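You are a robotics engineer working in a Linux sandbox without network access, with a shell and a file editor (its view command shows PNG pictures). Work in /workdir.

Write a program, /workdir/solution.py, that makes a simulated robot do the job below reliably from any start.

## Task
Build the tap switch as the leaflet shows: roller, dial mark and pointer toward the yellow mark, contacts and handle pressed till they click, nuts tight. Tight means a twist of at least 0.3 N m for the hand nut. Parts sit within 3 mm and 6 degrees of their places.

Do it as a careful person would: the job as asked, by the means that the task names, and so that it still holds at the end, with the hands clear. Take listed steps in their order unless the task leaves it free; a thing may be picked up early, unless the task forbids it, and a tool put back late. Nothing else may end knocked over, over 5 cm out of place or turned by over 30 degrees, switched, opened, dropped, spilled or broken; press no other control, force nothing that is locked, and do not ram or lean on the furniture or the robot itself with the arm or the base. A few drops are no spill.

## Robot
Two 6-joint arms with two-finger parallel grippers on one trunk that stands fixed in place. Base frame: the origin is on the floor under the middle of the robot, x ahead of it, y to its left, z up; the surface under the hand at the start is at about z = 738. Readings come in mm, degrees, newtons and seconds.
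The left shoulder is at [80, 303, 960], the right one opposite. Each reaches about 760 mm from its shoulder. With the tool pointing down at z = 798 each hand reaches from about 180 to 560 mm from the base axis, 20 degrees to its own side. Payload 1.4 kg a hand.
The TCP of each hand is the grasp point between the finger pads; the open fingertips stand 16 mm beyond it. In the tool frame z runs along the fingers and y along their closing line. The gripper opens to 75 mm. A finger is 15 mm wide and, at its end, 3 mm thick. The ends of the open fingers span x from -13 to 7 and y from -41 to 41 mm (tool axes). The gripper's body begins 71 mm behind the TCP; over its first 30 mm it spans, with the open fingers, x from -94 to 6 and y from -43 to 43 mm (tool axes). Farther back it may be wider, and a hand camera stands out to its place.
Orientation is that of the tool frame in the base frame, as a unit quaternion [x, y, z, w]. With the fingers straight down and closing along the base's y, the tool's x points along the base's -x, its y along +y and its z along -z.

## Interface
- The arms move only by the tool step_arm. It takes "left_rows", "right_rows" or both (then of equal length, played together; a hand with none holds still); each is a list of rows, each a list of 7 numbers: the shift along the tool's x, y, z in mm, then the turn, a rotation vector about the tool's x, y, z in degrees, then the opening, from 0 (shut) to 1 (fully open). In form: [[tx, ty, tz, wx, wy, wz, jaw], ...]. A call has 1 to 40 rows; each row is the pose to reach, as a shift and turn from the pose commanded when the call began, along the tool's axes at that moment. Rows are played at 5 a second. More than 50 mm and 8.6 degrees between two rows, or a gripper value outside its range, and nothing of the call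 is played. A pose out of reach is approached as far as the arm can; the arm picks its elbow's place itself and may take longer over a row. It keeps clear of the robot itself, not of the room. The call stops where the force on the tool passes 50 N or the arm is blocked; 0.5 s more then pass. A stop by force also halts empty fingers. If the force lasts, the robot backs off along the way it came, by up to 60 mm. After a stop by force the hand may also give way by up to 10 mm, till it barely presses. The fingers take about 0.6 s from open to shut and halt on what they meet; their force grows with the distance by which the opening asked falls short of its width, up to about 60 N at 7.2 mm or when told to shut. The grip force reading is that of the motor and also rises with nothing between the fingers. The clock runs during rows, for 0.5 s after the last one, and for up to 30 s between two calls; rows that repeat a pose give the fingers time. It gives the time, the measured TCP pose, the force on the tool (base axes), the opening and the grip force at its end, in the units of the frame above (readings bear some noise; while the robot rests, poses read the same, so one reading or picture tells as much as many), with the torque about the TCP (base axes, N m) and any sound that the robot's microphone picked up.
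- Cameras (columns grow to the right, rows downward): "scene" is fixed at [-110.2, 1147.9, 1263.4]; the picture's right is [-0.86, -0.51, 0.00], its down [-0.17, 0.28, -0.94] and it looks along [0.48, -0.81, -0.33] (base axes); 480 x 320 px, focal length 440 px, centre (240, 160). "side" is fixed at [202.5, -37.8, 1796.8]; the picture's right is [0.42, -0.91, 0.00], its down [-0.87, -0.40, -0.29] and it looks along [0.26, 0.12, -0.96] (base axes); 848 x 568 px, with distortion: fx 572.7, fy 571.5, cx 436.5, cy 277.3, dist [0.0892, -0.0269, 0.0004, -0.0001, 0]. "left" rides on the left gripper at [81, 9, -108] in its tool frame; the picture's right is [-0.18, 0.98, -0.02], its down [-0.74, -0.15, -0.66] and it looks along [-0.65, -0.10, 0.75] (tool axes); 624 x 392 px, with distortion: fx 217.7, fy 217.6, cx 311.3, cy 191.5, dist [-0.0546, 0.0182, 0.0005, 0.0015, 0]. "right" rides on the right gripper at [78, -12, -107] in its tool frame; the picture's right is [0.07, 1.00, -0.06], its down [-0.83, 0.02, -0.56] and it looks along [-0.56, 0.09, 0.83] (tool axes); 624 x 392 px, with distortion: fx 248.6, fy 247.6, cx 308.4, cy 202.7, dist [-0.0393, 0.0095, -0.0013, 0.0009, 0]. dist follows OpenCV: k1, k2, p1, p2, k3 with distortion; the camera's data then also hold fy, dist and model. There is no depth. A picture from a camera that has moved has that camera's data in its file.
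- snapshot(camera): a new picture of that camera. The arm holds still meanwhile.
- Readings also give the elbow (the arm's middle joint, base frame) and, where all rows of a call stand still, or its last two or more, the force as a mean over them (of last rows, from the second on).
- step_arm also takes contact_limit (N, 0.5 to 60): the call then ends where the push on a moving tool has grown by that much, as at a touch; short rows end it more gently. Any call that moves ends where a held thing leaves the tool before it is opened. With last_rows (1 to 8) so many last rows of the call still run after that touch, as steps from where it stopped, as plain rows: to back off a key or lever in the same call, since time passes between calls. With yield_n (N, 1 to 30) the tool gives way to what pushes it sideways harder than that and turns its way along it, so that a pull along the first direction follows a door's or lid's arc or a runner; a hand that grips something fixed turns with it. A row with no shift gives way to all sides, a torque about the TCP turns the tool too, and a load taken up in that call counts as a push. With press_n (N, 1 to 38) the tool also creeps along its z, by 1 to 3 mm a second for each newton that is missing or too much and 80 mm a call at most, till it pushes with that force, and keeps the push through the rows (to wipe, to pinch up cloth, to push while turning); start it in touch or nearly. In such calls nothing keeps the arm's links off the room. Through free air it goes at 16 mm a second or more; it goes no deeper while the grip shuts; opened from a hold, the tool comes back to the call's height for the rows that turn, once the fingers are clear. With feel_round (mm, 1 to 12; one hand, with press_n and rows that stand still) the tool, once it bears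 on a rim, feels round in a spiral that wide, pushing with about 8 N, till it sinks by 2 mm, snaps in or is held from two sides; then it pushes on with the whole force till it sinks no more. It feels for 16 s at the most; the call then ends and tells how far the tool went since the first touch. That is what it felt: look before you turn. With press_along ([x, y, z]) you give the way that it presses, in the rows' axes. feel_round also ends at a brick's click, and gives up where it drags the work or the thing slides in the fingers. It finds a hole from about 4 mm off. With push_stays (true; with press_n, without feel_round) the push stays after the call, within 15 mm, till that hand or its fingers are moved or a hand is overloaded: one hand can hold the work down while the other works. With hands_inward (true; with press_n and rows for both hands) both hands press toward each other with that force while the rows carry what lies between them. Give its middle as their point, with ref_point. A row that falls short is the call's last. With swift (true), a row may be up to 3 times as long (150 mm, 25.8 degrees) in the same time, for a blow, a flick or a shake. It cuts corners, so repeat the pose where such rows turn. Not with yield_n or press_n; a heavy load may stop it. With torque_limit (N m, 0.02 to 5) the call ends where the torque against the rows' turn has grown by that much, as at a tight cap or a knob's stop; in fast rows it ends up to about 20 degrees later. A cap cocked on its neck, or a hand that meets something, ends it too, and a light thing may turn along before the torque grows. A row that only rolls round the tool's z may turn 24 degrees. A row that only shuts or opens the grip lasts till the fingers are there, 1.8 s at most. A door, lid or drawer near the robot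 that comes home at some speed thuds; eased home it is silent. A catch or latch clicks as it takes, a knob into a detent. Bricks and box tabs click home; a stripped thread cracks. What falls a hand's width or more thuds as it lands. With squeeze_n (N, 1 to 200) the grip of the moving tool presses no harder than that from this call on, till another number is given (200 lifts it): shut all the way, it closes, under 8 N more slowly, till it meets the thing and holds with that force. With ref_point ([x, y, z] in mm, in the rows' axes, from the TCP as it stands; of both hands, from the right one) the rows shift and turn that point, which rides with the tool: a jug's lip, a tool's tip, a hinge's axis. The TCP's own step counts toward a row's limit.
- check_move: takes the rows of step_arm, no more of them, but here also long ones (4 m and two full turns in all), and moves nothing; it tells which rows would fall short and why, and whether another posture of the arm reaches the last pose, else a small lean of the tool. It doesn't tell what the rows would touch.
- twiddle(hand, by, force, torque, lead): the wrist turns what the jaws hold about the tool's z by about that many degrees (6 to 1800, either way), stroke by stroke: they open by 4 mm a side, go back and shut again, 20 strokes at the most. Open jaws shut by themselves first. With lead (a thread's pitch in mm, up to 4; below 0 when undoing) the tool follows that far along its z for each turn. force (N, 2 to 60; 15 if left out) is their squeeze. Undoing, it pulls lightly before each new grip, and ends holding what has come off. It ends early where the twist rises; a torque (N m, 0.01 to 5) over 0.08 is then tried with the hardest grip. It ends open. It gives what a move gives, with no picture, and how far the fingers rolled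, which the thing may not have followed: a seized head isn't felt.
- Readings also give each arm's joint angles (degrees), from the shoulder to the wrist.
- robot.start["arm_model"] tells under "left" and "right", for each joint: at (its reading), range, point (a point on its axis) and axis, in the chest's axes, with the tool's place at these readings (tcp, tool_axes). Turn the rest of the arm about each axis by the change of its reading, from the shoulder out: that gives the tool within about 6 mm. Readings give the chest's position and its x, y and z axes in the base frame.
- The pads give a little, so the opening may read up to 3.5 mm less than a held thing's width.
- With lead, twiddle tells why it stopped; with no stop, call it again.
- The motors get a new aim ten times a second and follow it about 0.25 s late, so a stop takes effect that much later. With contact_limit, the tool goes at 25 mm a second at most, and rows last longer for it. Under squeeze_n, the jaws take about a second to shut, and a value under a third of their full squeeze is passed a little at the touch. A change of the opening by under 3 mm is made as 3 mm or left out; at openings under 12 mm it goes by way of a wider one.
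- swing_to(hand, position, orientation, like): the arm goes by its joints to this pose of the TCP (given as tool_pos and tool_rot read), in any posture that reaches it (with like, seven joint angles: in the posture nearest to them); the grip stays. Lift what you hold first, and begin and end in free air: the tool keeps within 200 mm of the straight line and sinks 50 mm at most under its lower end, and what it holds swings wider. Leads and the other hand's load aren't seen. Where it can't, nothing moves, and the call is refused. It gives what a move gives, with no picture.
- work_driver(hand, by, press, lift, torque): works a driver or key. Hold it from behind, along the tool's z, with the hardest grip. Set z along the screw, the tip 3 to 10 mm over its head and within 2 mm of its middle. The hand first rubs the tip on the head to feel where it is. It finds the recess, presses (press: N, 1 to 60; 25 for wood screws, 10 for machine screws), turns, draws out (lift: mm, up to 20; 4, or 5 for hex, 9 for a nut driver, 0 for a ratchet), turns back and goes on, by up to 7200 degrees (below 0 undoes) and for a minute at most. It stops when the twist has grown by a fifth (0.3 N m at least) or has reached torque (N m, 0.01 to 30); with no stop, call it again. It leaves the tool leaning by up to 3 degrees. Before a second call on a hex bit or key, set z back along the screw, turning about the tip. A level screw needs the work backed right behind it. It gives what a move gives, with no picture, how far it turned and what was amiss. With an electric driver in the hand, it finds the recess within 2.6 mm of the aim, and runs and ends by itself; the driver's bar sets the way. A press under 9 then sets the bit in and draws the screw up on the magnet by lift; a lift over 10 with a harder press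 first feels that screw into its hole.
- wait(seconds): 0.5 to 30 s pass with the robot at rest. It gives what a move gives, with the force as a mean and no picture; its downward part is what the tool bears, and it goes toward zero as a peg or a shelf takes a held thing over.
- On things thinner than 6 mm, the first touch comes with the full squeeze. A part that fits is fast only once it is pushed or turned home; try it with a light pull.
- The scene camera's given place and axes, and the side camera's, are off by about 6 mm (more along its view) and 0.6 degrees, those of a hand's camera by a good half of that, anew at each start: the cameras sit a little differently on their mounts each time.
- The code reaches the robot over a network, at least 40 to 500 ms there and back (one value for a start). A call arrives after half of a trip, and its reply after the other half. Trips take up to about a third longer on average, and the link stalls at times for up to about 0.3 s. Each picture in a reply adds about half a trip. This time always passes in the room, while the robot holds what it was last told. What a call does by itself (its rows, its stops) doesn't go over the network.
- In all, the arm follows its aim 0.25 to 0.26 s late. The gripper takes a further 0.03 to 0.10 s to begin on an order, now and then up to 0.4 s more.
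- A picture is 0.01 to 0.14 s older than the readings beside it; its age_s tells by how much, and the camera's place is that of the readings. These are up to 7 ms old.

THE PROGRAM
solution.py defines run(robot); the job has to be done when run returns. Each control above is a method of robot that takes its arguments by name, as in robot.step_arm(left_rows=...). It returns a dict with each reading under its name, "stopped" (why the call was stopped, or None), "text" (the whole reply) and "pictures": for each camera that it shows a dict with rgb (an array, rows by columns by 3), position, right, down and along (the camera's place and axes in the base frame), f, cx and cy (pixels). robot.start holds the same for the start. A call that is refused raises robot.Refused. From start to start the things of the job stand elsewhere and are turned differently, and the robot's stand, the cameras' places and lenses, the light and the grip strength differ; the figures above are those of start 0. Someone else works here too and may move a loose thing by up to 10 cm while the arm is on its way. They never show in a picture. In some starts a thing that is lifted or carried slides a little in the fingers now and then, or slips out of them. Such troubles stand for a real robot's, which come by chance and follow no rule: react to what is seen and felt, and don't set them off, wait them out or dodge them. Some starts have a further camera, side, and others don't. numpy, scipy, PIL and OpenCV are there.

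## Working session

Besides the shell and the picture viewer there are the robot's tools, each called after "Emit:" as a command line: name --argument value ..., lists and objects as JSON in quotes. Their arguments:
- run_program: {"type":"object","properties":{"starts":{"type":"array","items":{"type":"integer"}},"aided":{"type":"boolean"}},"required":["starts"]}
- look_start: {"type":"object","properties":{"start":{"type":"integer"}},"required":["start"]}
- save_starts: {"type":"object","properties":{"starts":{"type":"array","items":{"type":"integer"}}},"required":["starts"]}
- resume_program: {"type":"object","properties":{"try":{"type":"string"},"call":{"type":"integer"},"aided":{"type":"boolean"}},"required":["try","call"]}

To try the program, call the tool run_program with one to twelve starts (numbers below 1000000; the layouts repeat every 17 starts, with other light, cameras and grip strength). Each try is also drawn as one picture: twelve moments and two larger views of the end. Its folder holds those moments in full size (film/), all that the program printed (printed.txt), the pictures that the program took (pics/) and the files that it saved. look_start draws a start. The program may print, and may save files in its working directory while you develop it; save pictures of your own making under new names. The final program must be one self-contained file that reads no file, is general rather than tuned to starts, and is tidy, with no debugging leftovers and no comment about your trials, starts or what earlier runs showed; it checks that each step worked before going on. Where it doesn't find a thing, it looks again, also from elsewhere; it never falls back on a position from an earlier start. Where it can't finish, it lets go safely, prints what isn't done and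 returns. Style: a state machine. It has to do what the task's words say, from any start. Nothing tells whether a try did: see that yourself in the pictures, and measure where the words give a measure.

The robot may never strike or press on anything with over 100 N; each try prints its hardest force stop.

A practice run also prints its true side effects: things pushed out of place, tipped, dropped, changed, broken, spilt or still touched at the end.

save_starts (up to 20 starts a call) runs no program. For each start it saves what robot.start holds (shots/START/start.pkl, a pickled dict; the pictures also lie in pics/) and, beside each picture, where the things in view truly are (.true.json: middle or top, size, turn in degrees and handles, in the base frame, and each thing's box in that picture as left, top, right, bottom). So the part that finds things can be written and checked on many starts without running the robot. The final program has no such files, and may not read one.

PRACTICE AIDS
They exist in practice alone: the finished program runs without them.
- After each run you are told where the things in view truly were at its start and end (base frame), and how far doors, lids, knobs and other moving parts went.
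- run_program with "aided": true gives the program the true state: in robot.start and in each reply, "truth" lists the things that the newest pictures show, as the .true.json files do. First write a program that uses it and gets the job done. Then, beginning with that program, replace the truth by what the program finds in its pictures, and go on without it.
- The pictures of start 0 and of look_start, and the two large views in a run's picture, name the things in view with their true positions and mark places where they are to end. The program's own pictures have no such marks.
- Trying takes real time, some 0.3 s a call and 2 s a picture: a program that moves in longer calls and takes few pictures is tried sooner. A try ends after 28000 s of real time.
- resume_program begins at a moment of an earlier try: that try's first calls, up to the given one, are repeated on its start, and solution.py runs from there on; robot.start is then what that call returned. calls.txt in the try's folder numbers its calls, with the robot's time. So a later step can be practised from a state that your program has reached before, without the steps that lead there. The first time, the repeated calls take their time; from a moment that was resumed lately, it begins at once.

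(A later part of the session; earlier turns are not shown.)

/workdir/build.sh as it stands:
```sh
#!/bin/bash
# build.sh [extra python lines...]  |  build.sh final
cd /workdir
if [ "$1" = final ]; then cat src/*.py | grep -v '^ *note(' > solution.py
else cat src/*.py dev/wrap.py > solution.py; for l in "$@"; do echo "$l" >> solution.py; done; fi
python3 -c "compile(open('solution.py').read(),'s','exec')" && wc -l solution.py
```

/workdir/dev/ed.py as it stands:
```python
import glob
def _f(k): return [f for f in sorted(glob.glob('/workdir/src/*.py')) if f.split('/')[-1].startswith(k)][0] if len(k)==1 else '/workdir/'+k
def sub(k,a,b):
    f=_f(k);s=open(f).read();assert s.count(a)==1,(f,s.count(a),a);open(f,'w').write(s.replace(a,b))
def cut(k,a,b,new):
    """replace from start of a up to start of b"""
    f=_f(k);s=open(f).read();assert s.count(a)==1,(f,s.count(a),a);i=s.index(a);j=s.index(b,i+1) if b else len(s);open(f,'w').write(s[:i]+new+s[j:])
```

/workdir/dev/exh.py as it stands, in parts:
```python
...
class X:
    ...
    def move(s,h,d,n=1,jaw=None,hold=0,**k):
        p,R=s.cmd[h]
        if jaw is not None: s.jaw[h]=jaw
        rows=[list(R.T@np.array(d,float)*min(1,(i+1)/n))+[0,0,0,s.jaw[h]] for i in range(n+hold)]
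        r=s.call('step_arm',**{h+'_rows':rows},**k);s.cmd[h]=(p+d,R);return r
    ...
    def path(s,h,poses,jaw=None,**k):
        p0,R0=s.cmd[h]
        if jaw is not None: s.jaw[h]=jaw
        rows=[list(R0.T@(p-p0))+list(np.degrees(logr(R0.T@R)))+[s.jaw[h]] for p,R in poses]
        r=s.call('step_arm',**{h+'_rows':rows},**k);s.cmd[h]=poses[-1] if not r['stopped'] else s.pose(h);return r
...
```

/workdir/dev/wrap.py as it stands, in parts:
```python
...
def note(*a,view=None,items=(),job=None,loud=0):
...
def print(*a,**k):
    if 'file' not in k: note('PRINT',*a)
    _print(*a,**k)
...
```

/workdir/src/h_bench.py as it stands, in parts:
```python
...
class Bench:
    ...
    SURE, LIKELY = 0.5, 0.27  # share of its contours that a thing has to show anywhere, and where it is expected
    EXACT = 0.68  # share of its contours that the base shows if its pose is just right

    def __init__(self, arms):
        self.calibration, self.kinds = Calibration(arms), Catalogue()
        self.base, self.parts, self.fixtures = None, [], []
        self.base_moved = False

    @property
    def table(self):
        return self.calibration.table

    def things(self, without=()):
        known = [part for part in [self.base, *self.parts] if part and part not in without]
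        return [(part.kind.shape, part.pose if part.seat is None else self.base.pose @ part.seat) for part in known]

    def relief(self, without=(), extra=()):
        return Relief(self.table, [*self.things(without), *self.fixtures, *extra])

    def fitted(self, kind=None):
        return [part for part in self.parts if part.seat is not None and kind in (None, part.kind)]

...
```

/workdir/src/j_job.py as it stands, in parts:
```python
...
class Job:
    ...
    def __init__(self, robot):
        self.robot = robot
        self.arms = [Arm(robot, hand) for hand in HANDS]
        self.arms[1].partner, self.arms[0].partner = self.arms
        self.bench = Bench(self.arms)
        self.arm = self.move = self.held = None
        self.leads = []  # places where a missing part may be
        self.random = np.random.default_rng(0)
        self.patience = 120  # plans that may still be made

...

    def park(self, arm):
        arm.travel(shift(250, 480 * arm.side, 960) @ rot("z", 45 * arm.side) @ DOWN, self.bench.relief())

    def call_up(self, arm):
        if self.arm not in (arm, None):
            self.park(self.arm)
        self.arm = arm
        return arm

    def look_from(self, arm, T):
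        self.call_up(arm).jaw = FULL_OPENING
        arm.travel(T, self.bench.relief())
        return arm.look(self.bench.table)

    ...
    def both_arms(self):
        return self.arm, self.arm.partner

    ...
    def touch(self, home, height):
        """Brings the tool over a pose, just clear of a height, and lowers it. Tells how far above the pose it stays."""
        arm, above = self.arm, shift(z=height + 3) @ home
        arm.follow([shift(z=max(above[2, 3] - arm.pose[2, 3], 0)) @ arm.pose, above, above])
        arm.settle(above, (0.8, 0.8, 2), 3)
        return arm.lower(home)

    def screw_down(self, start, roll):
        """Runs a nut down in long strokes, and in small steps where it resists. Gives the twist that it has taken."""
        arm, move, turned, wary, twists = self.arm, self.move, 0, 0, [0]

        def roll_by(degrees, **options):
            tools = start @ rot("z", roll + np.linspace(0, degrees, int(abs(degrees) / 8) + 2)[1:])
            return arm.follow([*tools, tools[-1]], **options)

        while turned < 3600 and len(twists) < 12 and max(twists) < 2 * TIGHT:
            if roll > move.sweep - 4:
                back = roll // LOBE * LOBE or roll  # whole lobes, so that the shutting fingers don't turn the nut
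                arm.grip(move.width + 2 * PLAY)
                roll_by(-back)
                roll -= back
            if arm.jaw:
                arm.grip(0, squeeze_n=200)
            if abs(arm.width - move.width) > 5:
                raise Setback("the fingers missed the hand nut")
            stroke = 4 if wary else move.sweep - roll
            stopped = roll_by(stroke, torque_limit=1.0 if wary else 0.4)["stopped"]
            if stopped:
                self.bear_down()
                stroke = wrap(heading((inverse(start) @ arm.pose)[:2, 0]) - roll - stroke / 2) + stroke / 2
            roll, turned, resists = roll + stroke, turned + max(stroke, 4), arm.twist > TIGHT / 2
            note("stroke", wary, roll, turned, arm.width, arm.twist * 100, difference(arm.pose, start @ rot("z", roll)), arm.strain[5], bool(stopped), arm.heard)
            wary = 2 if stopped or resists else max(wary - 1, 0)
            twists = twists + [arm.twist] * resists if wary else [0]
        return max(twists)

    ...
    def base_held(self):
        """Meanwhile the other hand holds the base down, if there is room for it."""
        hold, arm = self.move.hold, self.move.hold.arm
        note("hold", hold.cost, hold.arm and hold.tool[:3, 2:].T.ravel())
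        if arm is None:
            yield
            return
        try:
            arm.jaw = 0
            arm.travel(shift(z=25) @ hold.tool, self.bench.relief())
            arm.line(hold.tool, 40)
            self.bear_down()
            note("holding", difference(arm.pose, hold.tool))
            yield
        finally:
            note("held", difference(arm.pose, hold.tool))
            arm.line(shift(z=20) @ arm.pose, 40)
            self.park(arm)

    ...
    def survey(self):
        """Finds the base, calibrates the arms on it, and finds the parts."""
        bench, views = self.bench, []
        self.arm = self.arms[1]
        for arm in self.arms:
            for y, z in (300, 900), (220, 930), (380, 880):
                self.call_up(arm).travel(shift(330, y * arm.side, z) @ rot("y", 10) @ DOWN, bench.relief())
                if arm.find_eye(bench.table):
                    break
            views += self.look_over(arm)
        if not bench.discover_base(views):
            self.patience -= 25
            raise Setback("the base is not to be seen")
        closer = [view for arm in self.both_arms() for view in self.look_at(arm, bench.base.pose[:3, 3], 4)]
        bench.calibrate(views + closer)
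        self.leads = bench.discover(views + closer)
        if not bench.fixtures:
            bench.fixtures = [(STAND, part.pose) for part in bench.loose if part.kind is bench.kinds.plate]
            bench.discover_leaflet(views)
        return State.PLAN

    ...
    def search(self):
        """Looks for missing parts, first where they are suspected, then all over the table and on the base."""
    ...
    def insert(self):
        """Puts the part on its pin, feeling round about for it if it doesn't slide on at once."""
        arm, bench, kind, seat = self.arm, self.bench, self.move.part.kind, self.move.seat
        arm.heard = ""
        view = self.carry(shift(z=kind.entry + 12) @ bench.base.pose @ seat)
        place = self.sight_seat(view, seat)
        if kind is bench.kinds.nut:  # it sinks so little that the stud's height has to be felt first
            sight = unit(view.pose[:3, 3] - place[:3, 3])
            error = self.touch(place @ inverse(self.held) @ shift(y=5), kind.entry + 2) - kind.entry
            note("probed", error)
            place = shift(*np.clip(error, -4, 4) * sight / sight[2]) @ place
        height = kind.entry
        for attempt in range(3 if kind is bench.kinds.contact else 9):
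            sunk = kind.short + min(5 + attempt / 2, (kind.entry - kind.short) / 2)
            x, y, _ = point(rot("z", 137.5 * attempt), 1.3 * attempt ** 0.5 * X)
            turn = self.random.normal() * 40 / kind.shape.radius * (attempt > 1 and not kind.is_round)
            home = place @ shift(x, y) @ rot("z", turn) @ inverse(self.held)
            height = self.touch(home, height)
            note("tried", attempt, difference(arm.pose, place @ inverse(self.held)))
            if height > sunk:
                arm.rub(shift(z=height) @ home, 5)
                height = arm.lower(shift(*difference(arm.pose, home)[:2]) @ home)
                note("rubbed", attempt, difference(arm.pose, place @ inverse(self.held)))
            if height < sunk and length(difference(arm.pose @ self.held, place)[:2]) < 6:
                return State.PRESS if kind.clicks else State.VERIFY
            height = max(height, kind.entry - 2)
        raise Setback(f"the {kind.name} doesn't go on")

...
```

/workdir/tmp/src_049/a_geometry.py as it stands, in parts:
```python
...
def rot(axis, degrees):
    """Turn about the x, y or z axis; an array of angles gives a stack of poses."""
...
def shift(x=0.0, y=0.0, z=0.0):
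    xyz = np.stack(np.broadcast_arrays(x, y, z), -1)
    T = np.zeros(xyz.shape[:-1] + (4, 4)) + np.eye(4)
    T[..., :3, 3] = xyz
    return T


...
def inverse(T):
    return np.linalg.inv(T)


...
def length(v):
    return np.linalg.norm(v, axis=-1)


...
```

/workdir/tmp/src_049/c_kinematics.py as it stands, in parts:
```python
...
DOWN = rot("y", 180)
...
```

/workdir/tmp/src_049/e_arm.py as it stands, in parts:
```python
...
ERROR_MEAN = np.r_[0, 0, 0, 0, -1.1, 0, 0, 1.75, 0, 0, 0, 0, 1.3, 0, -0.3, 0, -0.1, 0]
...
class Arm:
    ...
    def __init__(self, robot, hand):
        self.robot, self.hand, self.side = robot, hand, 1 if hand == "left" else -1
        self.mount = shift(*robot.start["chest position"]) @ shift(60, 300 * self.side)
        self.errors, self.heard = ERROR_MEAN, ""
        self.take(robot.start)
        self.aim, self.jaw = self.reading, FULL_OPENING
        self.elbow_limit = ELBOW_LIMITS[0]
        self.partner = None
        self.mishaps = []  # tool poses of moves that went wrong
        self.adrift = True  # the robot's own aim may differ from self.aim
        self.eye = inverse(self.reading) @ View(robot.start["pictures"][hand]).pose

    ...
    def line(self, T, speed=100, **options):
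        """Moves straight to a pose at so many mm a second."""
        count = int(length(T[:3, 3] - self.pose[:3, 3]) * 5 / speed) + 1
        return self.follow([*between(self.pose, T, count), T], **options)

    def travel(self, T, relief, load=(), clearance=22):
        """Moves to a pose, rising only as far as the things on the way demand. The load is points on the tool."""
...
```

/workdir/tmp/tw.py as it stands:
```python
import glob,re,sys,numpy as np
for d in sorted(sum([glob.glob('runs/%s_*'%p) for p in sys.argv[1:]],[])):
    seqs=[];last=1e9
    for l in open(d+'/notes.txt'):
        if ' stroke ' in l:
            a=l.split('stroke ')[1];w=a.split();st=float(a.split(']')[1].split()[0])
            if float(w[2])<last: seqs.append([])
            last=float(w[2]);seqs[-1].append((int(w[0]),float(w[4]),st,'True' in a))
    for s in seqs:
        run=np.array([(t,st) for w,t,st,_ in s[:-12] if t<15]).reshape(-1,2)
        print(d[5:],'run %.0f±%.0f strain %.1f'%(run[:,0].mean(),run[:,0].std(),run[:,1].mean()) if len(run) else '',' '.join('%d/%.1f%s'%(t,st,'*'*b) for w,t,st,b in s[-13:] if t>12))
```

Emit:
run_program --starts '[250,251,252,253,254,255,256,257,258,259]'

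```text
start 250: the simulator could not run this start; take another

start 251: the simulator could not run this start; take another

start 252: the program ran to its end; ended at 1266 s after 599 calls; force stops 0; side effects: none; picture: runs/054_start252/film.png
truly, at the start (base frame, mm): tap switch base middle [447.0, -28.0, 781.0], turned -178.0 degrees; rotor middle [433.0, 164.0, 769.0], turned 95.0 degrees; spacer middle [293.0, 233.0, 757.0], turned 177.0 degrees; spacer middle [675.0, 9.0, 757.0], turned -86.0 degrees; dial plate middle [647.0, -255.0, 754.0], turned -100.0 degrees; fixed contact middle [630.0, -93.0, 743.0], turned 133.0 degrees; fixed contact middle [430.0, 294.0, 743.0], turned -6.0 degrees; fixed contact middle [524.0, 123.0, 743.0], turned 126.0 degrees; fixed contact middle [630.0, 168.0, 743.0], turned -158.0 degrees; fixed contact middle [626.0, 12.0, 743.0], turned 86.0 degrees; fixed contact middle [521.0, 415.0, 743.0], turned 49.0 degrees; hand nut middle [465.0, -206.0, 745.0], turned 30.0 degrees; hand nut middle [375.0, -375.0, 745.0], turned -25.0 degrees; pointer handle middle [521.0, -202.0, 748.0], turned 178.0 degrees
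truly, at the end (base frame, mm): tap switch base middle [329.0, -10.0, 781.0], turned 155.0 degrees; rotor middle [334.0, 1.0, 795.0], turned 155.0 degrees; spacer middle [262.0, 19.0, 784.0], turned -144.0 degrees; spacer middle [394.0, -42.0, 784.0], turned 1.0 degrees; dial plate middle [329.0, -11.0, 809.0], turned 155.0 degrees; fixed contact middle [360.0, -25.0, 774.0], turned 24.0 degrees; fixed contact middle [300.0, -31.0, 774.0], turned -20.0 degrees; fixed contact middle [325.0, 25.0, 774.0], turned 35.0 degrees; fixed contact middle [357.0, 10.0, 774.0], turned -116.0 degrees; fixed contact middle [297.0, 4.0, 774.0], turned 31.0 degrees; fixed contact middle [332.0, -45.0, 774.0], turned 95.0 degrees; hand nut middle [263.0, 20.0, 822.0], turned -5.0 degrees; hand nut middle [394.0, -41.0, 822.0], turned 116.0 degrees; pointer handle middle [328.0, -12.0, 828.0], turned 155.0 degrees
TIGHTEN: the fingers missed the hand nut

start 253: the program ran to its end; ended at 1335 s after 660 calls; force stops 0; side effects: none; picture: runs/054_start253/film.png
truly, at the start (base frame, mm): tap switch base middle [567.0, -27.0, 790.0], turned 51.0 degrees; rotor middle [451.0, 252.0, 778.0], turned -140.0 degrees; spacer middle [360.0, 90.0, 767.0], turned -174.0 degrees; spacer middle [459.0, -308.0, 767.0], turned 111.0 degrees; dial plate middle [632.0, -251.0, 763.0], turned -87.0 degrees; fixed contact middle [513.0, 177.0, 752.0], turned -87.0 degrees; fixed contact middle [353.0, 44.0, 752.0], turned 142.0 degrees; fixed contact middle [539.0, -257.0, 752.0], turned -59.0 degrees; fixed contact middle [581.0, 223.0, 752.0], turned 107.0 degrees; fixed contact middle [398.0, 197.0, 752.0], turned -43.0 degrees; fixed contact middle [732.0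, 330.0, 752.0], turned -143.0 degrees; hand nut middle [555.0, 265.0, 754.0], turned -175.0 degrees; hand nut middle [641.0, 254.0, 754.0], turned 106.0 degrees; pointer handle middle [440.0, -186.0, 757.0], turned 23.0 degrees
truly, at the end (base frame, mm): tap switch base middle [336.0, -3.0, 790.0], turned -9.0 degrees; rotor middle [334.0, -15.0, 804.0], turned -10.0 degrees; spacer middle [264.0, 8.0, 793.0], turned -162.0 degrees; spacer middle [407.0, -14.0, 793.0], turned -60.0 degrees; dial plate middle [336.0, -4.0, 818.0], turned -9.0 degrees; fixed contact middle [314.0, -30.0, 783.0], turned 27.0 degrees; fixed contact middle [323.0, 30.0, 783.0], turned 40.0 degrees; fixed contact middle [301.0, 3.0, 783.0], turned 10.0 degrees; fixed contact middle [370.0, -8.0, 783.0], turned -73.0 degrees; fixed contact middle [358.0, 24.0, 783.0], turned 9.0 degrees; fixed contact middle [348.0, -35.0, 783.0], turned 115.0 degrees; hand nut middle [265.0, 9.0, 830.0], turned 144.0 degrees; hand nut middle [406.0, -14.0, 830.0], turned -162.0 degrees; pointer handle middle [336.0, -1.0, 836.0], turned -10.0 degrees

start 254: the simulator could not run this start; take another

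start 255: the simulator could not run this start; take another

start 256: the program ran to its end; ended at 1455 s after 704 calls; force stops 0; side effects: none; picture: runs/054_start256/film.png
truly, at the start (base frame, mm): tap switch base middle [540.0, -12.0, 793.0], turned -91.0 degrees; rotor middle [528.0, 187.0, 780.0], turned 167.0 degrees; spacer middle [382.0, 35.0, 769.0], turned -157.0 degrees; spacer middle [605.0, 271.0, 769.0], turned 79.0 degrees; dial plate middle [652.0, -269.0, 766.0], turned -84.0 degrees; fixed contact middle [613.0, 102.0, 755.0], turned 141.0 degrees; fixed contact middle [317.0, 227.0, 755.0], turned 0.0 degrees; fixed contact middle [431.0, 171.0, 755.0], turned -30.0 degrees; fixed contact middle [693.0, 97.0, 755.0], turned 146.0 degrees; fixed contact middle [547.0, 125.0, 755.0], turned -4.0 degrees; fixed contact middle [484.0, 240.0, 755.0], turned 3.0 degrees; hand nut middle [553.0, -248.0, 757.0], turned 156.0 degrees; hand nut middle [422.0, -99.0, 757.0], turned 15.0 degrees; pointer handle middle [381.0, -22.0, 760.0], turned -166.0 degrees
truly, at the end (base frame, mm): tap switch base middle [325.0, 5.0, 793.0], turned -5.0 degrees; rotor middle [324.0, -7.0, 807.0], turned -5.0 degrees; spacer middle [253.0, 10.0, 795.0], turned 47.0 degrees; spacer middle [397.0, -1.0, 795.0], turned -77.0 degrees; dial plate middle [325.0, 6.0, 821.0], turned -5.0 degrees; fixed contact middle [340.0, -26.0, 786.0], turned -51.0 degrees; fixed contact middle [345.0, 34.0, 786.0], turned -116.0 degrees; fixed contact middle [291.0, 8.0, 786.0], turned 16.0 degrees; fixed contact middle [360.0, 2.0, 786.0], turned 114.0 degrees; fixed contact middle [310.0, 37.0, 786.0], turned 70.0 degrees; fixed contact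 middle [306.0, -24.0, 786.0], turned 55.0 degrees; hand nut middle [397.0, -1.0, 833.0], turned 136.0 degrees; hand nut middle [254.0, 11.0, 833.0], turned -32.0 degrees; pointer handle middle [325.0, 7.0, 839.0], turned -4.0 degrees
PICK_UP: the fingers missed the contact

start 257: the program ran to its end; ended at 1530 s after 722 calls; force stops 0; side effects: none; picture: runs/054_start257/film.png
truly, at the start (base frame, mm): tap switch base middle [539.0, -63.0, 781.0], turned -109.0 degrees; rotor middle [412.0, 217.0, 768.0], turned 58.0 degrees; spacer middle [405.0, 97.0, 757.0], turned 156.0 degrees; spacer middle [528.0, 157.0, 757.0], turned -156.0 degrees; dial plate middle [590.0, -295.0, 752.0], turned -91.0 degrees; fixed contact middle [414.0, 12.0, 741.0], turned 16.0 degrees; fixed contact middle [610.0, 87.0, 741.0], turned -142.0 degrees; fixed contact middle [451.0, 260.0, 741.0], turned 106.0 degrees; fixed contact middle [523.0, 280.0, 741.0], turned -122.0 degrees; fixed contact middle [565.0, 216.0, 741.0], turned 92.0 degrees; fixed contact middle [462.0, 374.0, 741.0], turned 152.0 degrees; hand nut middle [395.0, 279.0, 744.0], turned -36.0 degrees; hand nut middle [378.0, -65.0, 744.0], turned 3.0 degrees; pointer handle middle [410.0, -292.0, 747.0], turned 130.0 degrees
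truly, at the end (base frame, mm): tap switch base middle [344.0, 4.0, 781.0], turned 154.0 degrees; rotor middle [349.0, 15.0, 796.0], turned 154.0 degrees; spacer middle [276.0, 36.0, 784.0], turned -146.0 degrees; spacer middle [412.0, -29.0, 784.0], turned -22.0 degrees; dial plate middle [345.0, 5.0, 810.0], turned 154.0 degrees; fixed contact middle [341.0, 40.0, 774.0], turned 24.0 degrees; fixed contact middle [377.0, -12.0, 774.0], turned -114.0 degrees; fixed contact middle [311.0, 20.0, 774.0], turned 30.0 degrees; fixed contact middle [347.0, -32.0, 774.0], turned 84.0 degrees; fixed contact middle [374.0, 25.0, 774.0], turned 65.0 degrees; fixed contact middle [314.0, -16.0, 774.0], turned 77.0 degrees; hand nut middle [411.0, -29.0, 823.0], turned -83.0 degrees; hand nut middle [276.0, 37.0, 823.0], turned -108.0 degrees; pointer handle middle [343.0, 2.0, 830.0], turned 155.0 degrees
SET_DOWN: the right hand lost its hold

start 258: the simulator could not run this start; take another

start 259: the program ran to its end; ended at 1343 s after 613 calls; force stops 0; side effects: none; picture: runs/054_start259/film.png
truly, at the start (base frame, mm): tap switch base middle [394.0, 123.0, 788.0], turned -177.0 degrees; rotor middle [347.0, -30.0, 775.0], turned 84.0 degrees; spacer middle [331.0, 308.0, 764.0], turned 76.0 degrees; spacer middle [512.0, 289.0, 764.0], turned -120.0 degrees; dial plate middle [675.0, -143.0, 760.0], turned -84.0 degrees; fixed contact middle [439.0, 278.0, 749.0], turned 173.0 degrees; fixed contact middle [581.0, 174.0, 749.0], turned -136.0 degrees; fixed contact middle [635.0, 142.0, 749.0], turned 3.0 degrees; fixed contact middle [386.0, 470.0, 749.0], turned 163.0 degrees; fixed contact middle [510.0, -135.0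, 749.0], turned 110.0 degrees; fixed contact middle [553.0, 373.0, 749.0], turned 52.0 degrees; hand nut middle [497.0, 363.0, 751.0], turned 36.0 degrees; hand nut middle [682.0, 497.0, 751.0], turned 148.0 degrees; pointer handle middle [565.0, 86.0, 754.0], turned 68.0 degrees
truly, at the end (base frame, mm): tap switch base middle [323.0, 9.0, 788.0], turned -118.0 degrees; rotor middle [311.0, 15.0, 802.0], turned -119.0 degrees; spacer middle [358.0, 73.0, 791.0], turned 93.0 degrees; spacer middle [287.0, -56.0, 791.0], turned -161.0 degrees; dial plate middle [322.0, 9.0, 817.0], turned -118.0 degrees; fixed contact middle [342.0, -22.0, 781.0], turned 94.0 degrees; fixed contact middle [340.0, 41.0, 781.0], turned 91.0 degrees; fixed contact middle [304.0, 40.0, 781.0], turned 31.0 degrees; fixed contact middle [359.0, 10.0, 781.0], turned 95.0 degrees; fixed contact middle [306.0, -23.0, 781.0], turned 102.0 degrees; fixed contact middle [287.0, 8.0, 781.0], turned 31.0 degrees; hand nut middle [358.0, 74.0, 830.0], turned -140.0 degrees; hand nut middle [288.0, -56.0, 830.0], turned 28.0 degrees; pointer handle middle [324.0, 8.0, 836.0], turned -118.0 degrees
```

```bash
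cd /workdir && python3 tmp/tw.py 054; grep -H " ends " runs/054*/notes.txt | head
```

```text
054_start250 run 2±2 strain 0.5 39/2.8 48/3.6 47/3.6 35/3.5 34/2.8 31/2.7 54/3.6 52/4.0 53/4.0 41/3.4 24/2.9
054_start250 run 3±3 strain 0.5 34/3.3 56/4.0 50/4.5 47/4.0 32/3.3 29/2.7 27/2.7 44/3.8 55/4.4 49/4.0 35/3.2
054_start251 run 2±1 strain 0.6 30/2.8 42/3.6 50/3.9 51/4.2 59/4.4 61/4.9
054_start251 run 0±2 strain -0.1 27/3.0 39/3.6 48/3.8 59/4.4 57/4.6 64/5.0
054_start252 run 4±0 strain 0.3 32/2.7 50/3.8 50/3.9 52/4.5 58/4.9
054_start252 run 1±1 strain 0.3 39/3.0 44/3.3 56/3.8 49/3.6 52/3.9 61/4.4
054_start253 run 3±1 strain 0.4 31/2.7 43/3.4 42/4.0 50/4.4 55/4.7 61/4.8
054_start253 run 2±2 strain 0.3 32/3.1 39/3.9 45/4.5 50/4.5 56/4.8 59/4.7 47/4.4 42/3.8 34/3.4 28/3.4 51/3.8
054_start254 run 1±2 strain 0.4 29/3.2 48/3.9 53/4.3 61/4.5
054_start254  
054_start255 run 5±0 strain 0.3 29/2.9 48/3.6 73/4.3
054_start255 run 2±3 strain 0.4 27/3.1 46/3.9 52/4.4 55/4.9 52/4.6 43/3.8 32/3.3 32/3.6 59/4.4 59/5.2
054_start256 run 4±1 strain 0.5 26/2.7 42/3.4 54/4.0 49/4.2 56/4.3 64/4.6
054_start256 run 1±3 strain 0.3 38/3.1 43/3.7 52/4.0 53/4.6 50/4.5 43/3.8 35/3.3 36/3.2 53/4.0 56/4.5 55/4.3
054_start257 run 1±2 strain 0.8 34/2.2 37/3.2 51/4.4 52/4.2 57/4.7 66/5.5
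054_start257 run 4±3 strain -0.0 32/3.2 42/3.6 48/4.7 49/4.8 62/5.1
054_start258 run 2±2 strain 0.4 30/2.8 28/3.3 47/3.5 45/4.1 46/4.1 45/4.1 35/3.7 27/2.5 18/2.3 32/3.2 47/4.0
054_start258  
054_start259 run 4±0 strain 1.1 29/3.0 41/3.6 47/4.3 62/4.6
054_start259 run 0±0 strain 0.2 32/3.3 47/4.0 51/4.7 57/5.0 72/5.2
runs/054_start250/notes.txt:723 1482s ends 0 -36.4 90.4
```

```bash
cd /workdir && for s in 250 251 252 253 254 255 256 257 258 259; do d=runs/054_start$s; echo "== $s $(ls $d | tr '\n' ' ') first $(stat -c %y $d/solution.py | cut -c12-19) lk1 $(ls -tr $d/lk/*.png | head -1 | xargs stat -c %y | cut -c12-19) last $(stat -c %y $d/notes.txt | cut -c12-19)"; tail -n 2 $d/notes.txt | cut -c1-150; tail -n 1 $d/texts.txt | cut -c1-200; tail -n 3 $d/printed.txt 2>/dev/null | cut -c1-200; done; df -h /workdir /tmp | cat; free -m; du -sh runs
```

```text
== 250 lk notes.txt ov pics printed.txt solution.py st texts.txt  first 22:38:44 lk1 22:38:50 last 23:04:35
752 1536s STATE FINISH
755 1545s cpu 55.5 MB 288
755 1545.3 step_arm {'left_rows': 6} [246.4, 477.9, 962.8] 75.0 [-1.0, -0.5, -0.1]   {}
SET_DOWN: the left hand lost its hold
SET_DOWN: the right hand lost its hold
== 251 lk notes.txt ov pics printed.txt solution.py st texts.txt  first 22:39:18 lk1 22:39:25 last 23:04:42
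677 1676s STATE PLAN
677 1676s STATE FINISH
677 1676.5 step_arm {'left_rows': 4} [325.4, -3.0, 888.3] 34.7 [-1.8, 0.3, -1.2]   {}
PICK_UP: the fingers missed the contact
INSERT: the right hand lost its hold
TIGHTEN: the left arm fell short of its aim
== 252 calls.txt film film.png lk notes.txt ov pics printed.txt solution.py st texts.txt  first 22:38:40 lk1 22:38:46 last 23:00:25
597 1259s STATE FINISH
599 1266s cpu 43.0 MB 288
599 1265.6 step_arm {'left_rows': 6} [257.1, 488.4, 959.8] 74.4 [0.2, -0.9, -1.1]   {}
TIGHTEN: the fingers missed the hand nut
== 253 calls.txt film film.png lk notes.txt ov pics printed.txt solution.py st texts.txt  first 22:39:51 lk1 22:39:59 last 23:01:53
658 1326s STATE FINISH
660 1335s cpu 52.9 MB 288
660 1334.9 step_arm {'left_rows': 6} [259.2, 485.4, 960.7] 75.0 [-1.3, -1.6, -0.5]   {}
== 254 lk notes.txt ov pics printed.txt solution.py st texts.txt  first 22:39:20 lk1 22:39:26 last 23:04:19
699 1510s stroke 0 235 900 28.4 0.0 [ 0.4 -0.  -0.3 -0.1 -0.2  0.1] 0.2 False 
703 1526s stroke 0 235 1125 28.4 4.0 [ 1.5 -0.9 -1.4  0.1  0.   0.4] 0.8 False 
706 1536.8 step_arm {'right_rows': 2, 'squeeze_n': 200} [394.2, -13.2, 845.3] 28.8 [-0.5, -1.1, -0.4]   {}
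INSERT: the hand nut doesn't go on
== 255 lk notes.txt ov pics printed.txt solution.py st texts.txt  first 22:38:44 lk1 22:38:51 last 23:04:41
614 1562s stroke 2 184.3 2424.3 29.0 59.0 [-0.3 -1.7 -0.3 -1.1 -0.2  4.5] 4.4 False 
615 1564s stroke 2 188.3 2428.3 29.0 59.0 [-0.5 -1.2 -0.5 -1.1 -0.   5.4] 5.2 False 
615 1563.8 step_arm {'left_rows': 2, 'torque_limit': 1.0} [386.8, 41.8, 846.0] 29.0 [0.1, -1.8, -1.2]   {}
== 256 calls.txt film film.png lk notes.txt ov pics printed.txt solution.py st texts.txt  first 22:38:44 lk1 22:38:50 last 23:02:50
702 1445s STATE FINISH
704 1455s cpu 53.0 MB 292
704 1454.7 step_arm {'left_rows': 6} [250.0, 476.1, 962.7] 75.0 [-0.2, 0.6, 0.3]   {}
PICK_UP: the fingers missed the contact
== 257 calls.txt film film.png lk notes.txt ov pics printed.txt solution.py st texts.txt  first 22:39:14 lk1 22:39:20 last 23:02:55
720 1523s STATE FINISH
722 1530s cpu 55.6 MB 288
722 1529.5 step_arm {'left_rows': 6} [256.9, 489.0, 956.3] 74.8 [0.5, -0.3, -0.1]   {}
SET_DOWN: the right hand lost its hold
== 258 lk notes.txt ov pics printed.txt solution.py st texts.txt  first 22:39:49 lk1 22:39:57 last 23:04:32
669 1576s stroke 0 235 2025 26.2 -2.0 [ 2.1  1.4  0.5  0.5 -0.6  0.8] 0.9 False 
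673 1593s stroke 0 235 2250 26.2 6.0 [ 1.8  1.7 -1.7  0.4 -0.5  0.2] 0.2 False 
674 1594.2 step_arm {'left_rows': 2} [377.3, 26.3, 831.3] 41.0 [-0.6, -0.6, -0.6]   {}
TOW: the left hand lost its hold
== 259 calls.txt film film.png lk notes.txt ov pics printed.txt solution.py st texts.txt  first 22:39:19 lk1 22:39:25 last 23:00:31
611 1337s STATE FINISH
613 1343s cpu 44.3 MB 292
613 1343.3 step_arm {'right_rows': 6} [251.3, -484.6, 958.6] 74.5 [-1.2, 0.6, -0.5]   {}
Filesystem      Size  Used Avail Use% Mounted on
/dev/vda        252G   17G   65G  21% /
/dev/vda        252G   17G   65G  21% /
               total        used        free      shared  buff/cache   available
Mem:            3983         369        3552          13         294        3614
Swap:              0           0           0
15G	runs
```

```bash
cd /workdir && for d in runs/00* runs/01* runs/02* runs/03[0-8]*; do rm -rf $d/lk $d/ov $d/pics; done; du -sh runs; for r in 054_start252 049_start241; do grep -v STATE runs/$r/notes.txt | grep -B7 -A6 "missed the hand nut" | cut -c1-140; echo; done;  grep -v STATE runs/054_start251/notes.txt | grep -B5 -A6 "fell short" | cut -c1-140; grep "out of reach" runs/054_start251/texts.txt | cut -c1-420
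```

```text
7.8G	runs
470 981s stroke 0 218.4 2003.4 26.9 -1.0 [ 2.9  3.5 -0.   0.2 -0.5 -0. ] 0.1 True 
471 982s stroke 2 222.4 2007.4 26.9 32.0 [ 2.2  2.3 -0.   0.1 -0.5  2.8] 2.7 False 
472 983s stroke 2 226.4 2011.4 26.9 50.0 [ 2.3  2.5  0.3  0.1 -0.6  4. ] 3.8 False 
473 984s stroke 2 230.4 2015.4 26.9 50.0 [ 2.8  3.6 -0.2  0.1 -0.6  4.2] 3.9 False 
474 985s stroke 2 234.4 2019.4 26.9 52.0 [ 4.   4.9 -0.   0.1 -0.6  4.9] 4.5 False 
475 986s stroke 2 238.4 2023.4 26.9 58.0 [ 5.2  5.7  0.2  0.2 -0.6  5.6] 4.9 False 
478 995s held [-0.1 -1.6  0.8 -0.7  0.   0.3]
481 1002s PRINT TIGHTEN: the fingers missed the hand nut
486 1007s base 74.4 47.2 [ 0.   0.  -1.2 -0.   0.1  0. ] [ov83]
487 1009s hold 1.4 [ -0.2   0.5  -0.8 372.2 -86.7 776.4]
490 1016s holding [ 0.5 -2.3  1.4 -0.7  0.4  0.1]
493 1020s stroke 0 17.8 4 26.3 -1.0 [ 2.6  3.7 -1.4  1.  -0.2  0. ] 0.0 True 
494 1021s stroke 2 21.8 8 26.3 46.0 [ 1.8  3.1 -1.4  0.9 -0.3  2.5] 2.5 False 
495 1022s stroke 2 25.8 12 26.3 47.0 [ 2.4  4.1 -1.3  1.  -0.2  3.1] 2.8 False 

880 1668s stroke 0 235 1350 26.6 0.0 [ 8.5  4.6 -0.7  0.5 -1.6  0.9] 0.3 False 
884 1684s stroke 0 235 1575 26.6 4.0 [10.4  4.8 -0.7  0.1 -1.5  1.4] 0.4 False 
888 1699s stroke 0 235 1800 26.6 7.0 [10.7  4.3 -0.4  0.3 -1.6  0.9] 0.1 False 
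892 1715s stroke 0 235 2025 26.6 -1.0 [12.2  5.7 -0.7  0.3 -2.   1.3] 0.3 False 
896 1731s stroke 0 235 2250 26.6 2.0 [13.2  5.4 -0.5  0.5 -2.1  1.5] 0.5 False 
900 1747s stroke 0 235 2475 26.6 3.0 [11.6  5.3 -0.8  0.3 -1.7  1.4] 0.3 False 
903 1756s held [ 0.6 -0.4  2.6  0.7 -1.7  0.5]
905 1762s PRINT TIGHTEN: the fingers missed the hand nut
909 1767s base 71.1 19.0 [ 0.   0.  -1.6  0.1  0.1  0. ] [ov117]
910 1769s hold 1.4 [  0.2   0.5  -0.8 290.6 -84.  771. ]
913 1776s holding [ 0.4 -1.   2.4  0.9 -1.5  0.2]
916 1782s stroke 0 92.6 82.6 26.3 -10.0 [ 3.5  0.2 -0.3 -0.4 -0.2 -0. ] -0.1 True 
917 1783s stroke 2 96.6 86.6 26.3 30.0 [ 2.9  0.2 -0.5 -0.3 -0.1  3.3] 2.8 False 
918 1784s stroke 2 100.6 90.6 26.3 43.0 [ 2.8  0.4 -0.6 -0.2 -0.4  4.1] 3.5 False 

551 1331s stroke 2 140.2 2150.2 25.2 50.0 [-1.1  0.7 -0.3  0.3  0.1  4.1] 3.9 False 
552 1332s stroke 2 144.2 2154.2 25.2 51.0 [-1.   0.7 -0.3  0.4  0.1  4.4] 4.2 False 
553 1334s stroke 2 148.2 2158.2 25.2 59.0 [-0.9  0.7 -0.3  0.1 -0.1  4.6] 4.4 False 
554 1335s stroke 2 152.2 2162.2 25.2 61.0 [-1.1  0.9 -0.3  0.1  0.   5.3] 4.9 False 
557 1339s held [ 0.5 -1.7  0.7 -0.7 -0.1  0.4]
560 1347s PRINT TIGHTEN: the left arm fell short of its aim
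565 1357s left hand nut Move 1.5 74.9 100.0 [631.9 300.4 742.3] [ 1.1  2.8  0.  -0.  -0.   1.1] [ov86]
566 1360s down [-0.6  0.7 -0.5 -0.1  0.1  0.1]
567 1362s gripped 25.5 25.9 [-1.1 -0.3 -1.  -0.   0.2 -0.2]
569 1366s in hand 53.0 64.6 72.0 [ 0.3 -0.1  0.1 -0.  -0.9  0. ] 25.5 [ov87]
570 1369s set [-0.5 -0.3 -0.4 -0.2 -0.1  0. ] [310.  140.  742.3] [-0.4 -0.4 -0.4 -0.2 -0.1  0. ]
573 1372s cling hand nut 16.8 81.0 76.2 [ov88]
557 1339.2 step_arm {'left_rows': 3} [257.7, -6.4, 859.1] 40.1 [0.2, 1.2, 0.1]  left hand out of reach, approached as far as the arm can: row 2 (row 2: the arm would meet the other arm; short by 13.0 mm and 0.0 degrees) {'left hand out of reach, approached as far as the arm can': 'row 2 (row 2: the arm would meet the other arm; short by 13.0 mm and 0.0 degrees)'}
```

```bash
cd /workdir && grep -v "STATE\|lower" runs/054_start254/notes.txt | grep -B24 -A12 "doesn't go on" | cut -c1-120; for r in 054_start256 054_start251 052_start245 052_start248 049_start238 047_start217; do grep -v STATE runs/$r/notes.txt | grep -B3 -A2 "missed the contact" | cut -c1-130; echo; done
```

```text
493 986s left hand nut Move 0.1 77.9 100.0 [367.3 248.4 739.8] [-1.2 -0.9  0.  -0.  -0.   3.5] [ov79]
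494 988s down [-1.2 -1.7 -0.3  0.1  0.2 -0. ]
495 990s gripped 28.8 29.5 [-1.8 -1.3 -1.5 -0.1  0.2 -0.2]
497 994s in hand 59.6 65.0 69.9 [-0.1 -0.1 -0.1  0.1  0.2  0. ] 28.8 [ov80]
497 994s base 78.6 38.1 [ 1.5 -0.2 -1.6  0.2  0.3  0.1] [ov81]
503 1002s probed -3.2
508 1008s tried 0 [-2.2 -0.9 13.5 -0.2  0.5 -0.1]
510 1017s rubbed 0 [-2.9 -1.8 13.5 -0.2  0.4  0.1]
515 1023s tried 1 [-2.8 -1.8 13.7  0.1  0.6  0. ]
517 1032s rubbed 1 [-3.3 -1.8 13.5 -0.2  0.1 -0.2]
522 1038s tried 2 [-1.8 -0.5 13.7 -0.5  0.5 -0.2]
524 1048s rubbed 2 [-2.8 -1.2 13.6 -0.   0.6 -0.2]
528 1052s tried 3 [-2.6 -1.4 13.6 -0.1 -0.1 -0.1]
530 1062s rubbed 3 [-2.9 -1.6 13.6 -0.2 -0.1  0. ]
535 1068s tried 4 [-1.4 -1.4 13.8  0.2  0.6 -0.3]
537 1077s rubbed 4 [-2.6 -1.7 13.6 -0.2  0.5 -0.2]
542 1083s tried 5 [-1.4 -0.2 13.7 -0.4  0.4  0.1]
544 1093s rubbed 5 [-2.1 -1.2 13.5 -0.4  0.3 -0.2]
548 1097s tried 6 [-2.5 -2.3 13.5  0.4  0.2 -0.3]
550 1107s rubbed 6 [-3.  -2.2 13.5 -0.1 -0.2 -0.2]
555 1112s tried 7 [-0.  -0.7 13.6 -0.2  1.1 -0.1]
557 1122s rubbed 7 [-2.2 -1.6 13.7 -0.6  0.5 -0.1]
562 1128s tried 8 [-2.7 -0.9 13.5 -0.4 -0.2 -0.2]
564 1138s rubbed 8 [-2.6 -1.2 13.3 -0.4 -0.1  0. ]
564 1138s PRINT INSERT: the hand nut doesn't go on
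568 1144s in hand 57.5 63.8 70.5 [-0.3  0.   0.6  0.1 -0.9  0. ] 28.8 [ov82]
569 1146s set [-0.1 -1.4 -0.5  0.1 -0.  -0.2] [367.3 248.4 739.8] [-0.1 -1.4 -0.5  0.1 -0.  -0.2]
572 1149s cling hand nut 6.1 100.0 67.5 [ov83]
574 1151s left hand nut Move 0.1 75.8 100.0 [366.4 246.7 739.8] [-0.8 -0.3  0.   0.  -0.   3.7] [ov84]
575 1154s down [ 0.2 -0.5 -1.5  0.  -0.2 -0. ]
576 1155s gripped 29.2 29.5 [-1.8 -0.5 -3.6  0.   0.2 -0. ]
579 1166s in hand 61.1 72.9 68.9 [ 0.5 -0.1  0.3  0.  -0.4  0. ] 29.2 [ov85]
579 1166s base 90.3 16.6 [ 0.8 -0.5 -1.4 -0.1  0.1 -0. ] [ov86]
584 1172s probed 1.5
589 1178s tried 0 [-0.6 -0.9  8.6  0.  -0.  -0.1]
593 1182s cling hand nut 6.3 96.3 62.9 [ov87]
593 1182s seated hand nut 69.7 100.0 [-0.1 -0.1  4.2  0.2  0.1 -0.4] [ov88]
257 454s left contact Move 1.5 91.5 100.0 [441.3 166.2 753.2] [ 1.   2.   0.  -0.  -0.  -0.5] [ov27]
258 456s down [-0.6 -0.8  1.  -0.2 -0.3  0.1]
259 458s gripped 0.0 13.6 [-0.3 -0.4  1.1  0.2 -0.4  0.1]
259 458s PRINT PICK_UP: the fingers missed the contact
265 466s contact [(1.23, array([515., 100., 753.]), 0.0)]
267 472s left contact Move 1.5 91.0 100.0 [515.7 101.9 753.2] [ 0.3  1.9  0.  -0.  -0.   1.1] [ov28]

195 448s right contact Move 1.5 87.7 100.0 [ 482.6 -128.3  748.6] [-0.7  0.8  0.  -0.  -0.   1.2] [ov10]
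196 452s down [-0.6  0.5  0.3  0.1  0.1 -0. ]
197 454s gripped 0.0 13.0 [0.5 0.4 0.8 0.  0.1 0.1]
197 454s PRINT PICK_UP: the fingers missed the contact
203 464s refresh hand nut 43.6 100.0 [0. 0. 0. 0. 0. 0.]
203 464s contact [(0.91, array([ 406., -139.,  749.]), 0.0), (0.16, array([283.,  67., 749.]), 0.0), (0.14, array([417., -14., 749

323 486s left contact Move 1.5 89.2 100.0 [268.5 127.8 740.6] [ 1.6 -1.1  0.  -0.   0.   0. ] [ov15]
324 489s down [ 1.7  0.7  1.1  0.1 -0.   0.2]
325 490s gripped 0.4 13.9 [ 2.5  0.3  1.  -0.2  0.   0. ]
325 490s PRINT PICK_UP: the fingers missed the contact
331 501s contact [(1.1, array([326., 209., 741.]), 0.0), (0.21, array([ 291., -234.,  741.]), 0.0)]
334 518s right contact Move 2.7 79.4 100.0 [ 517.7 -146.6  740.6] [-2.1 -0.3  0.  -0.  -0.  -2.5] [ov16]

491 753s left contact Move 0.1 87.3 100.0 [336.  123.1 741.7] [ 0.3 -0.4  0.   0.   0.  -5.1] [ov23]
492 756s down [-0.2  0.1  0.  -0.   0.1 -0. ]
493 758s gripped 0.0 15.0 [-0.5  0.8 -1.7 -0.  -0.   0.2]
493 758s PRINT PICK_UP: the fingers missed the contact
499 767s contact [(0.9, array([380., 153., 749.]), -0.0), (0.22, array([649., 190., 749.]), 0.0), (0.16, array([234., -52., 749.])
501 772s left contact Move 1.5 47.9 100.0 [381.9 149.  749. ] [ 1.4 -4.2  0.   0.   0.  -2.3] [ov24]

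346 723s left contact Move 3.6 88.8 100.0 [608.9  85.2 745.8] [0.  0.4 0.  0.2 0.  0.6] [ov41]
347 726s down [-0.2  0.1  1.8 -0.   0.1 -0.1]
348 729s gripped 0.0 25.7 [ 0.   0.2 -0.1 -0.2 -0.2  0. ]
348 729s PRINT PICK_UP: the fingers missed the contact
354 740s contact [(1.14, array([641.,  43., 746.]), 0.0), (0.25, array([468., 387., 746.]), 0.0)]
356 747s left contact Move 3.7 87.2 100.0 [639.   41.4 745.8] [-2.1 -1.4  0.   0.3  0.  -0. ] [ov42]

191 369s right contact Move 1.4 88.9 100.0 [ 482.7 -128.1  748.7] [-2.6  2.3  0.   0.  -0.   1.5] [ov9]
192 371s down [-1.8 -0.3  1.   0.2 -0.1 -0.2]
193 373s gripped 0.0 13.0 [-1.4 -0.5  1.   0.1  0.  -0.1]
193 373s PRINT PICK_UP: the fingers missed the contact
199 382s contact [(1.15, array([538., -50., 749.]), -0.0)]
201 387s right contact Move 1.5 88.5 100.0 [ 426.9 -350.9  748.7] [-1.7  0.3  0.  -0.  -0.   2. ] [ov10]
```

```bash
cd /workdir && cat > tmp/drift.py <<'E'
import glob,re,sys,numpy as np
for p in sys.argv[1:]:
  for f in sorted(glob.glob(f'runs/{p}*/notes.txt')):
    out=[];cur=None
    for l in open(f):
        if 'STATE TIGHTEN' in l: cur=[];out.append(cur)
        if ' stroke ' in l and cur is not None: cur.append(np.hypot(*np.array(re.search(r'\[(.*?)\]',l)[1].split(),float)[:2]))
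    pr=[l.split()[-1] for l in open(f) if ' probed ' in l]
    print(f.split('/')[1][4:],' '.join(f'{np.median(c):.0f}/{max(c):.0f}' for c in out if c),'p',*pr,end=' | ')
E
python3 tmp/drift.py 039 047 049 052 054; cat > tmp/e.py <<'E'
import sys;sys.path.insert(0,'dev')
from ed import *
cut('j','    def park(self, arm):','    def look_from','''    def park(self, arm):
        if not arm.is_parked:
            arm.travel(arm.berth, self.bench.relief())

    def call_up(self, arm):
        """Makes room for an arm to work. The arm that was last at work goes out of the way first."""
        if not arm.partner.is_parked:
            for each in self.both_arms():
                self.park(each)
        self.arm = arm
        return arm

''')
sub('j','''        self.arm = self.move = self.held = None
''','''        self.arm, self.move, self.held = self.arms[0], None, None
''')
sub('j','''        self.arm = self.arms[1]
''','')
sub('e','''        self.errors, self.heard = ERROR_MEAN, ""
''','''        self.berth = shift(250, 480 * self.side, 960) @ rot("z", 45 * self.side) @ DOWN  # where it is out of the way
        self.errors, self.heard = ERROR_MEAN, ""
''')
sub('e','''    @property
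    def may_stretch(self):''','''    @property
    def is_parked(self):
        return length((self.pose - self.berth)[:3, 3]) < 60

    @property
    def may_stretch(self):''')
sub('j','''            arm.line(shift(z=20) @ arm.pose, 40)
''','''            arm.line(arm.pose @ shift(z=-22), 40)
''')
sub('j','''            error = self.touch(place @ inverse(self.held) @ shift(y=5), kind.entry + 2) - kind.entry
''','''            error = max(self.touch(T, kind.entry + 2) for T in place @ inverse(self.held) @ shift(y=[5, -5]))
            error -= kind.entry
''')
sub('j','''            stroke = 4 if wary else move.sweep - roll
''','''            stroke, before = 4 if wary else move.sweep - roll, arm.pose
''')
sub('j','''            roll, turned, resists = roll + stroke''','''            if stroke > 120:  # the tool has gone about half way round the stud, which it has to stay in line with
                start = shift(*0.7 * ((before + arm.pose) / 2 - start)[:2, 3]) @ start
                note("centre", start[:2, 3], (arm.pose - before)[:2, 3])
            roll, turned, resists = roll + stroke''')
E
python3 tmp/e.py; ./build.sh; ls runs/049_start241/st runs/054_start252/st | sort -n | tr '\n' ' '; grep -n "STATE TIGHTEN" runs/049_start241/notes.txt runs/054_start252/notes.txt
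```

```text
start109 1/2 3/4 p 0.7 -2.0 | start111 1/2 2/4 p -0.6 2.7 | start112 1/2 2/3 p 0.2 1.2 | start113 1/3 1/2 p -0.2 1.2 | start114 1/2 2/3 p 1.4 -0.5 | start115 1/2 2/5 p 0.6 0.3 | start117 1/5 2/5 p 0.9 0.0 | start121 1/2 1/2 p 0.7 1.5 | start127 1/2 1/2 p 0.0 -0.2 | start153 1/1 1/1 p 0.7 0.3 | start214 2/3 3/4 p 1.0 0.7 | start215 1/1 2/2 p 0.2 0.5 | start216 1/3 1/2 p -0.3 1.8 | start217 1/2 6/10 p 1.3 0.1 | start218 1/2 1/2 p 1.6 1.7 | start219  p | start220 1/1 1/2 p 1.0 0.1 | start223 1/2 1/3 p 0.3 0.2 | start224 1/3 2/4 p 0.6 0.9 | start226 1/1 2/3 p 0.7 0.6 | start238  p | start239  p | start240  p | start241 4/7 10/14 4/5 p 2.1 0.9 | start242 1/2 2/3 p 0.1 0.6 | start243 1/1 3/4 p 0.2 1.9 | start244 1/5 2/5 p 1.7 0.4 | start245 1/2 2/3 p -1.9 0.4 | start246 2/3 1/2 p 0.7 0.4 | start247 1/5 3/4 p -0.2 -0.3 | start248 1/2 3/4 p 0.8 -0.4 | start249 1/2 1/2 p 0.3 1.1 | start250 2/3 3/4 p 2.2 0.9 | start251 2/3 1/2 p 1.0 0.8 | start252 2/8 5/10 15/19 p 0.6 1.0 | start253 1/2 2/3 p 1.9 0.2 | start254 1/2 1/2 p -3.2 1.5 1.0 | start255 2/3 1/2 p 1.0 0.4 | start256 1/2 2/3 p 0.3 0.3 | start257 1/3 2/3 p 0.3 -0.8 | start258 1/2 2/3 p 1.2 0.8 | start259 3/4 2/2 p 0.5 0.6 | 2098 solution.py
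 runs/049_start241/st: runs/054_start252/st: 52.pkl 53.pkl 62.pkl 107.pkl 117.pkl 131.pkl 141.pkl 148.pkl 156.pkl 166.pkl 178.pkl 194.pkl 205.pkl 216.pkl 229.pkl 233.pkl 242.pkl 244.pkl 248.pkl 252.pkl 258.pkl 266.pkl 269.pkl 272.pkl 277.pkl 284.pkl 289.pkl 294.pkl 302.pkl 311.pkl 317.pkl 323.pkl 336.pkl 337.pkl 340.pkl 345.pkl 352.pkl 355.pkl 368.pkl 375.pkl 379.pkl 383.pkl 384.pkl 393.pkl 395.pkl 403.pkl 410.pkl 417.pkl 428.pkl 431.pkl 442.pkl 457.pkl 467.pkl 478.pkl 484.pkl 494.pkl 504.pkl 506.pkl 508.pkl 518.pkl 526.pkl 528.pkl 532.pkl 540.pkl 550.pkl 552.pkl 563.pkl 567.pkl 577.pkl 580.pkl 590.pkl 594.pkl 597.pkl 604.pkl 608.pkl 626.pkl 638.pkl 655.pkl 658.pkl 666.pkl 676.pkl 680.pkl 690.pkl 694.pkl 704.pkl 708.pkl 718.pkl 722.pkl 732.pkl 736.pkl 752.pkl 772.pkl 834.pkl 852.pkl 907.pkl 928.pkl 939.pkl 943.pkl 953.pkl 970.pkl runs/049_start241/notes.txt:610:772 1332s STATE TIGHTEN
runs/049_start241/notes.txt:649:852 1568s STATE TIGHTEN
runs/049_start241/notes.txt:668:907 1765s STATE TIGHTEN
runs/054_start252/notes.txt:362:428 824s STATE TIGHTEN
runs/054_start252/notes.txt:384:484 1005s STATE TIGHTEN
runs/054_start252/notes.txt:415:526 1064s STATE TIGHTEN
```

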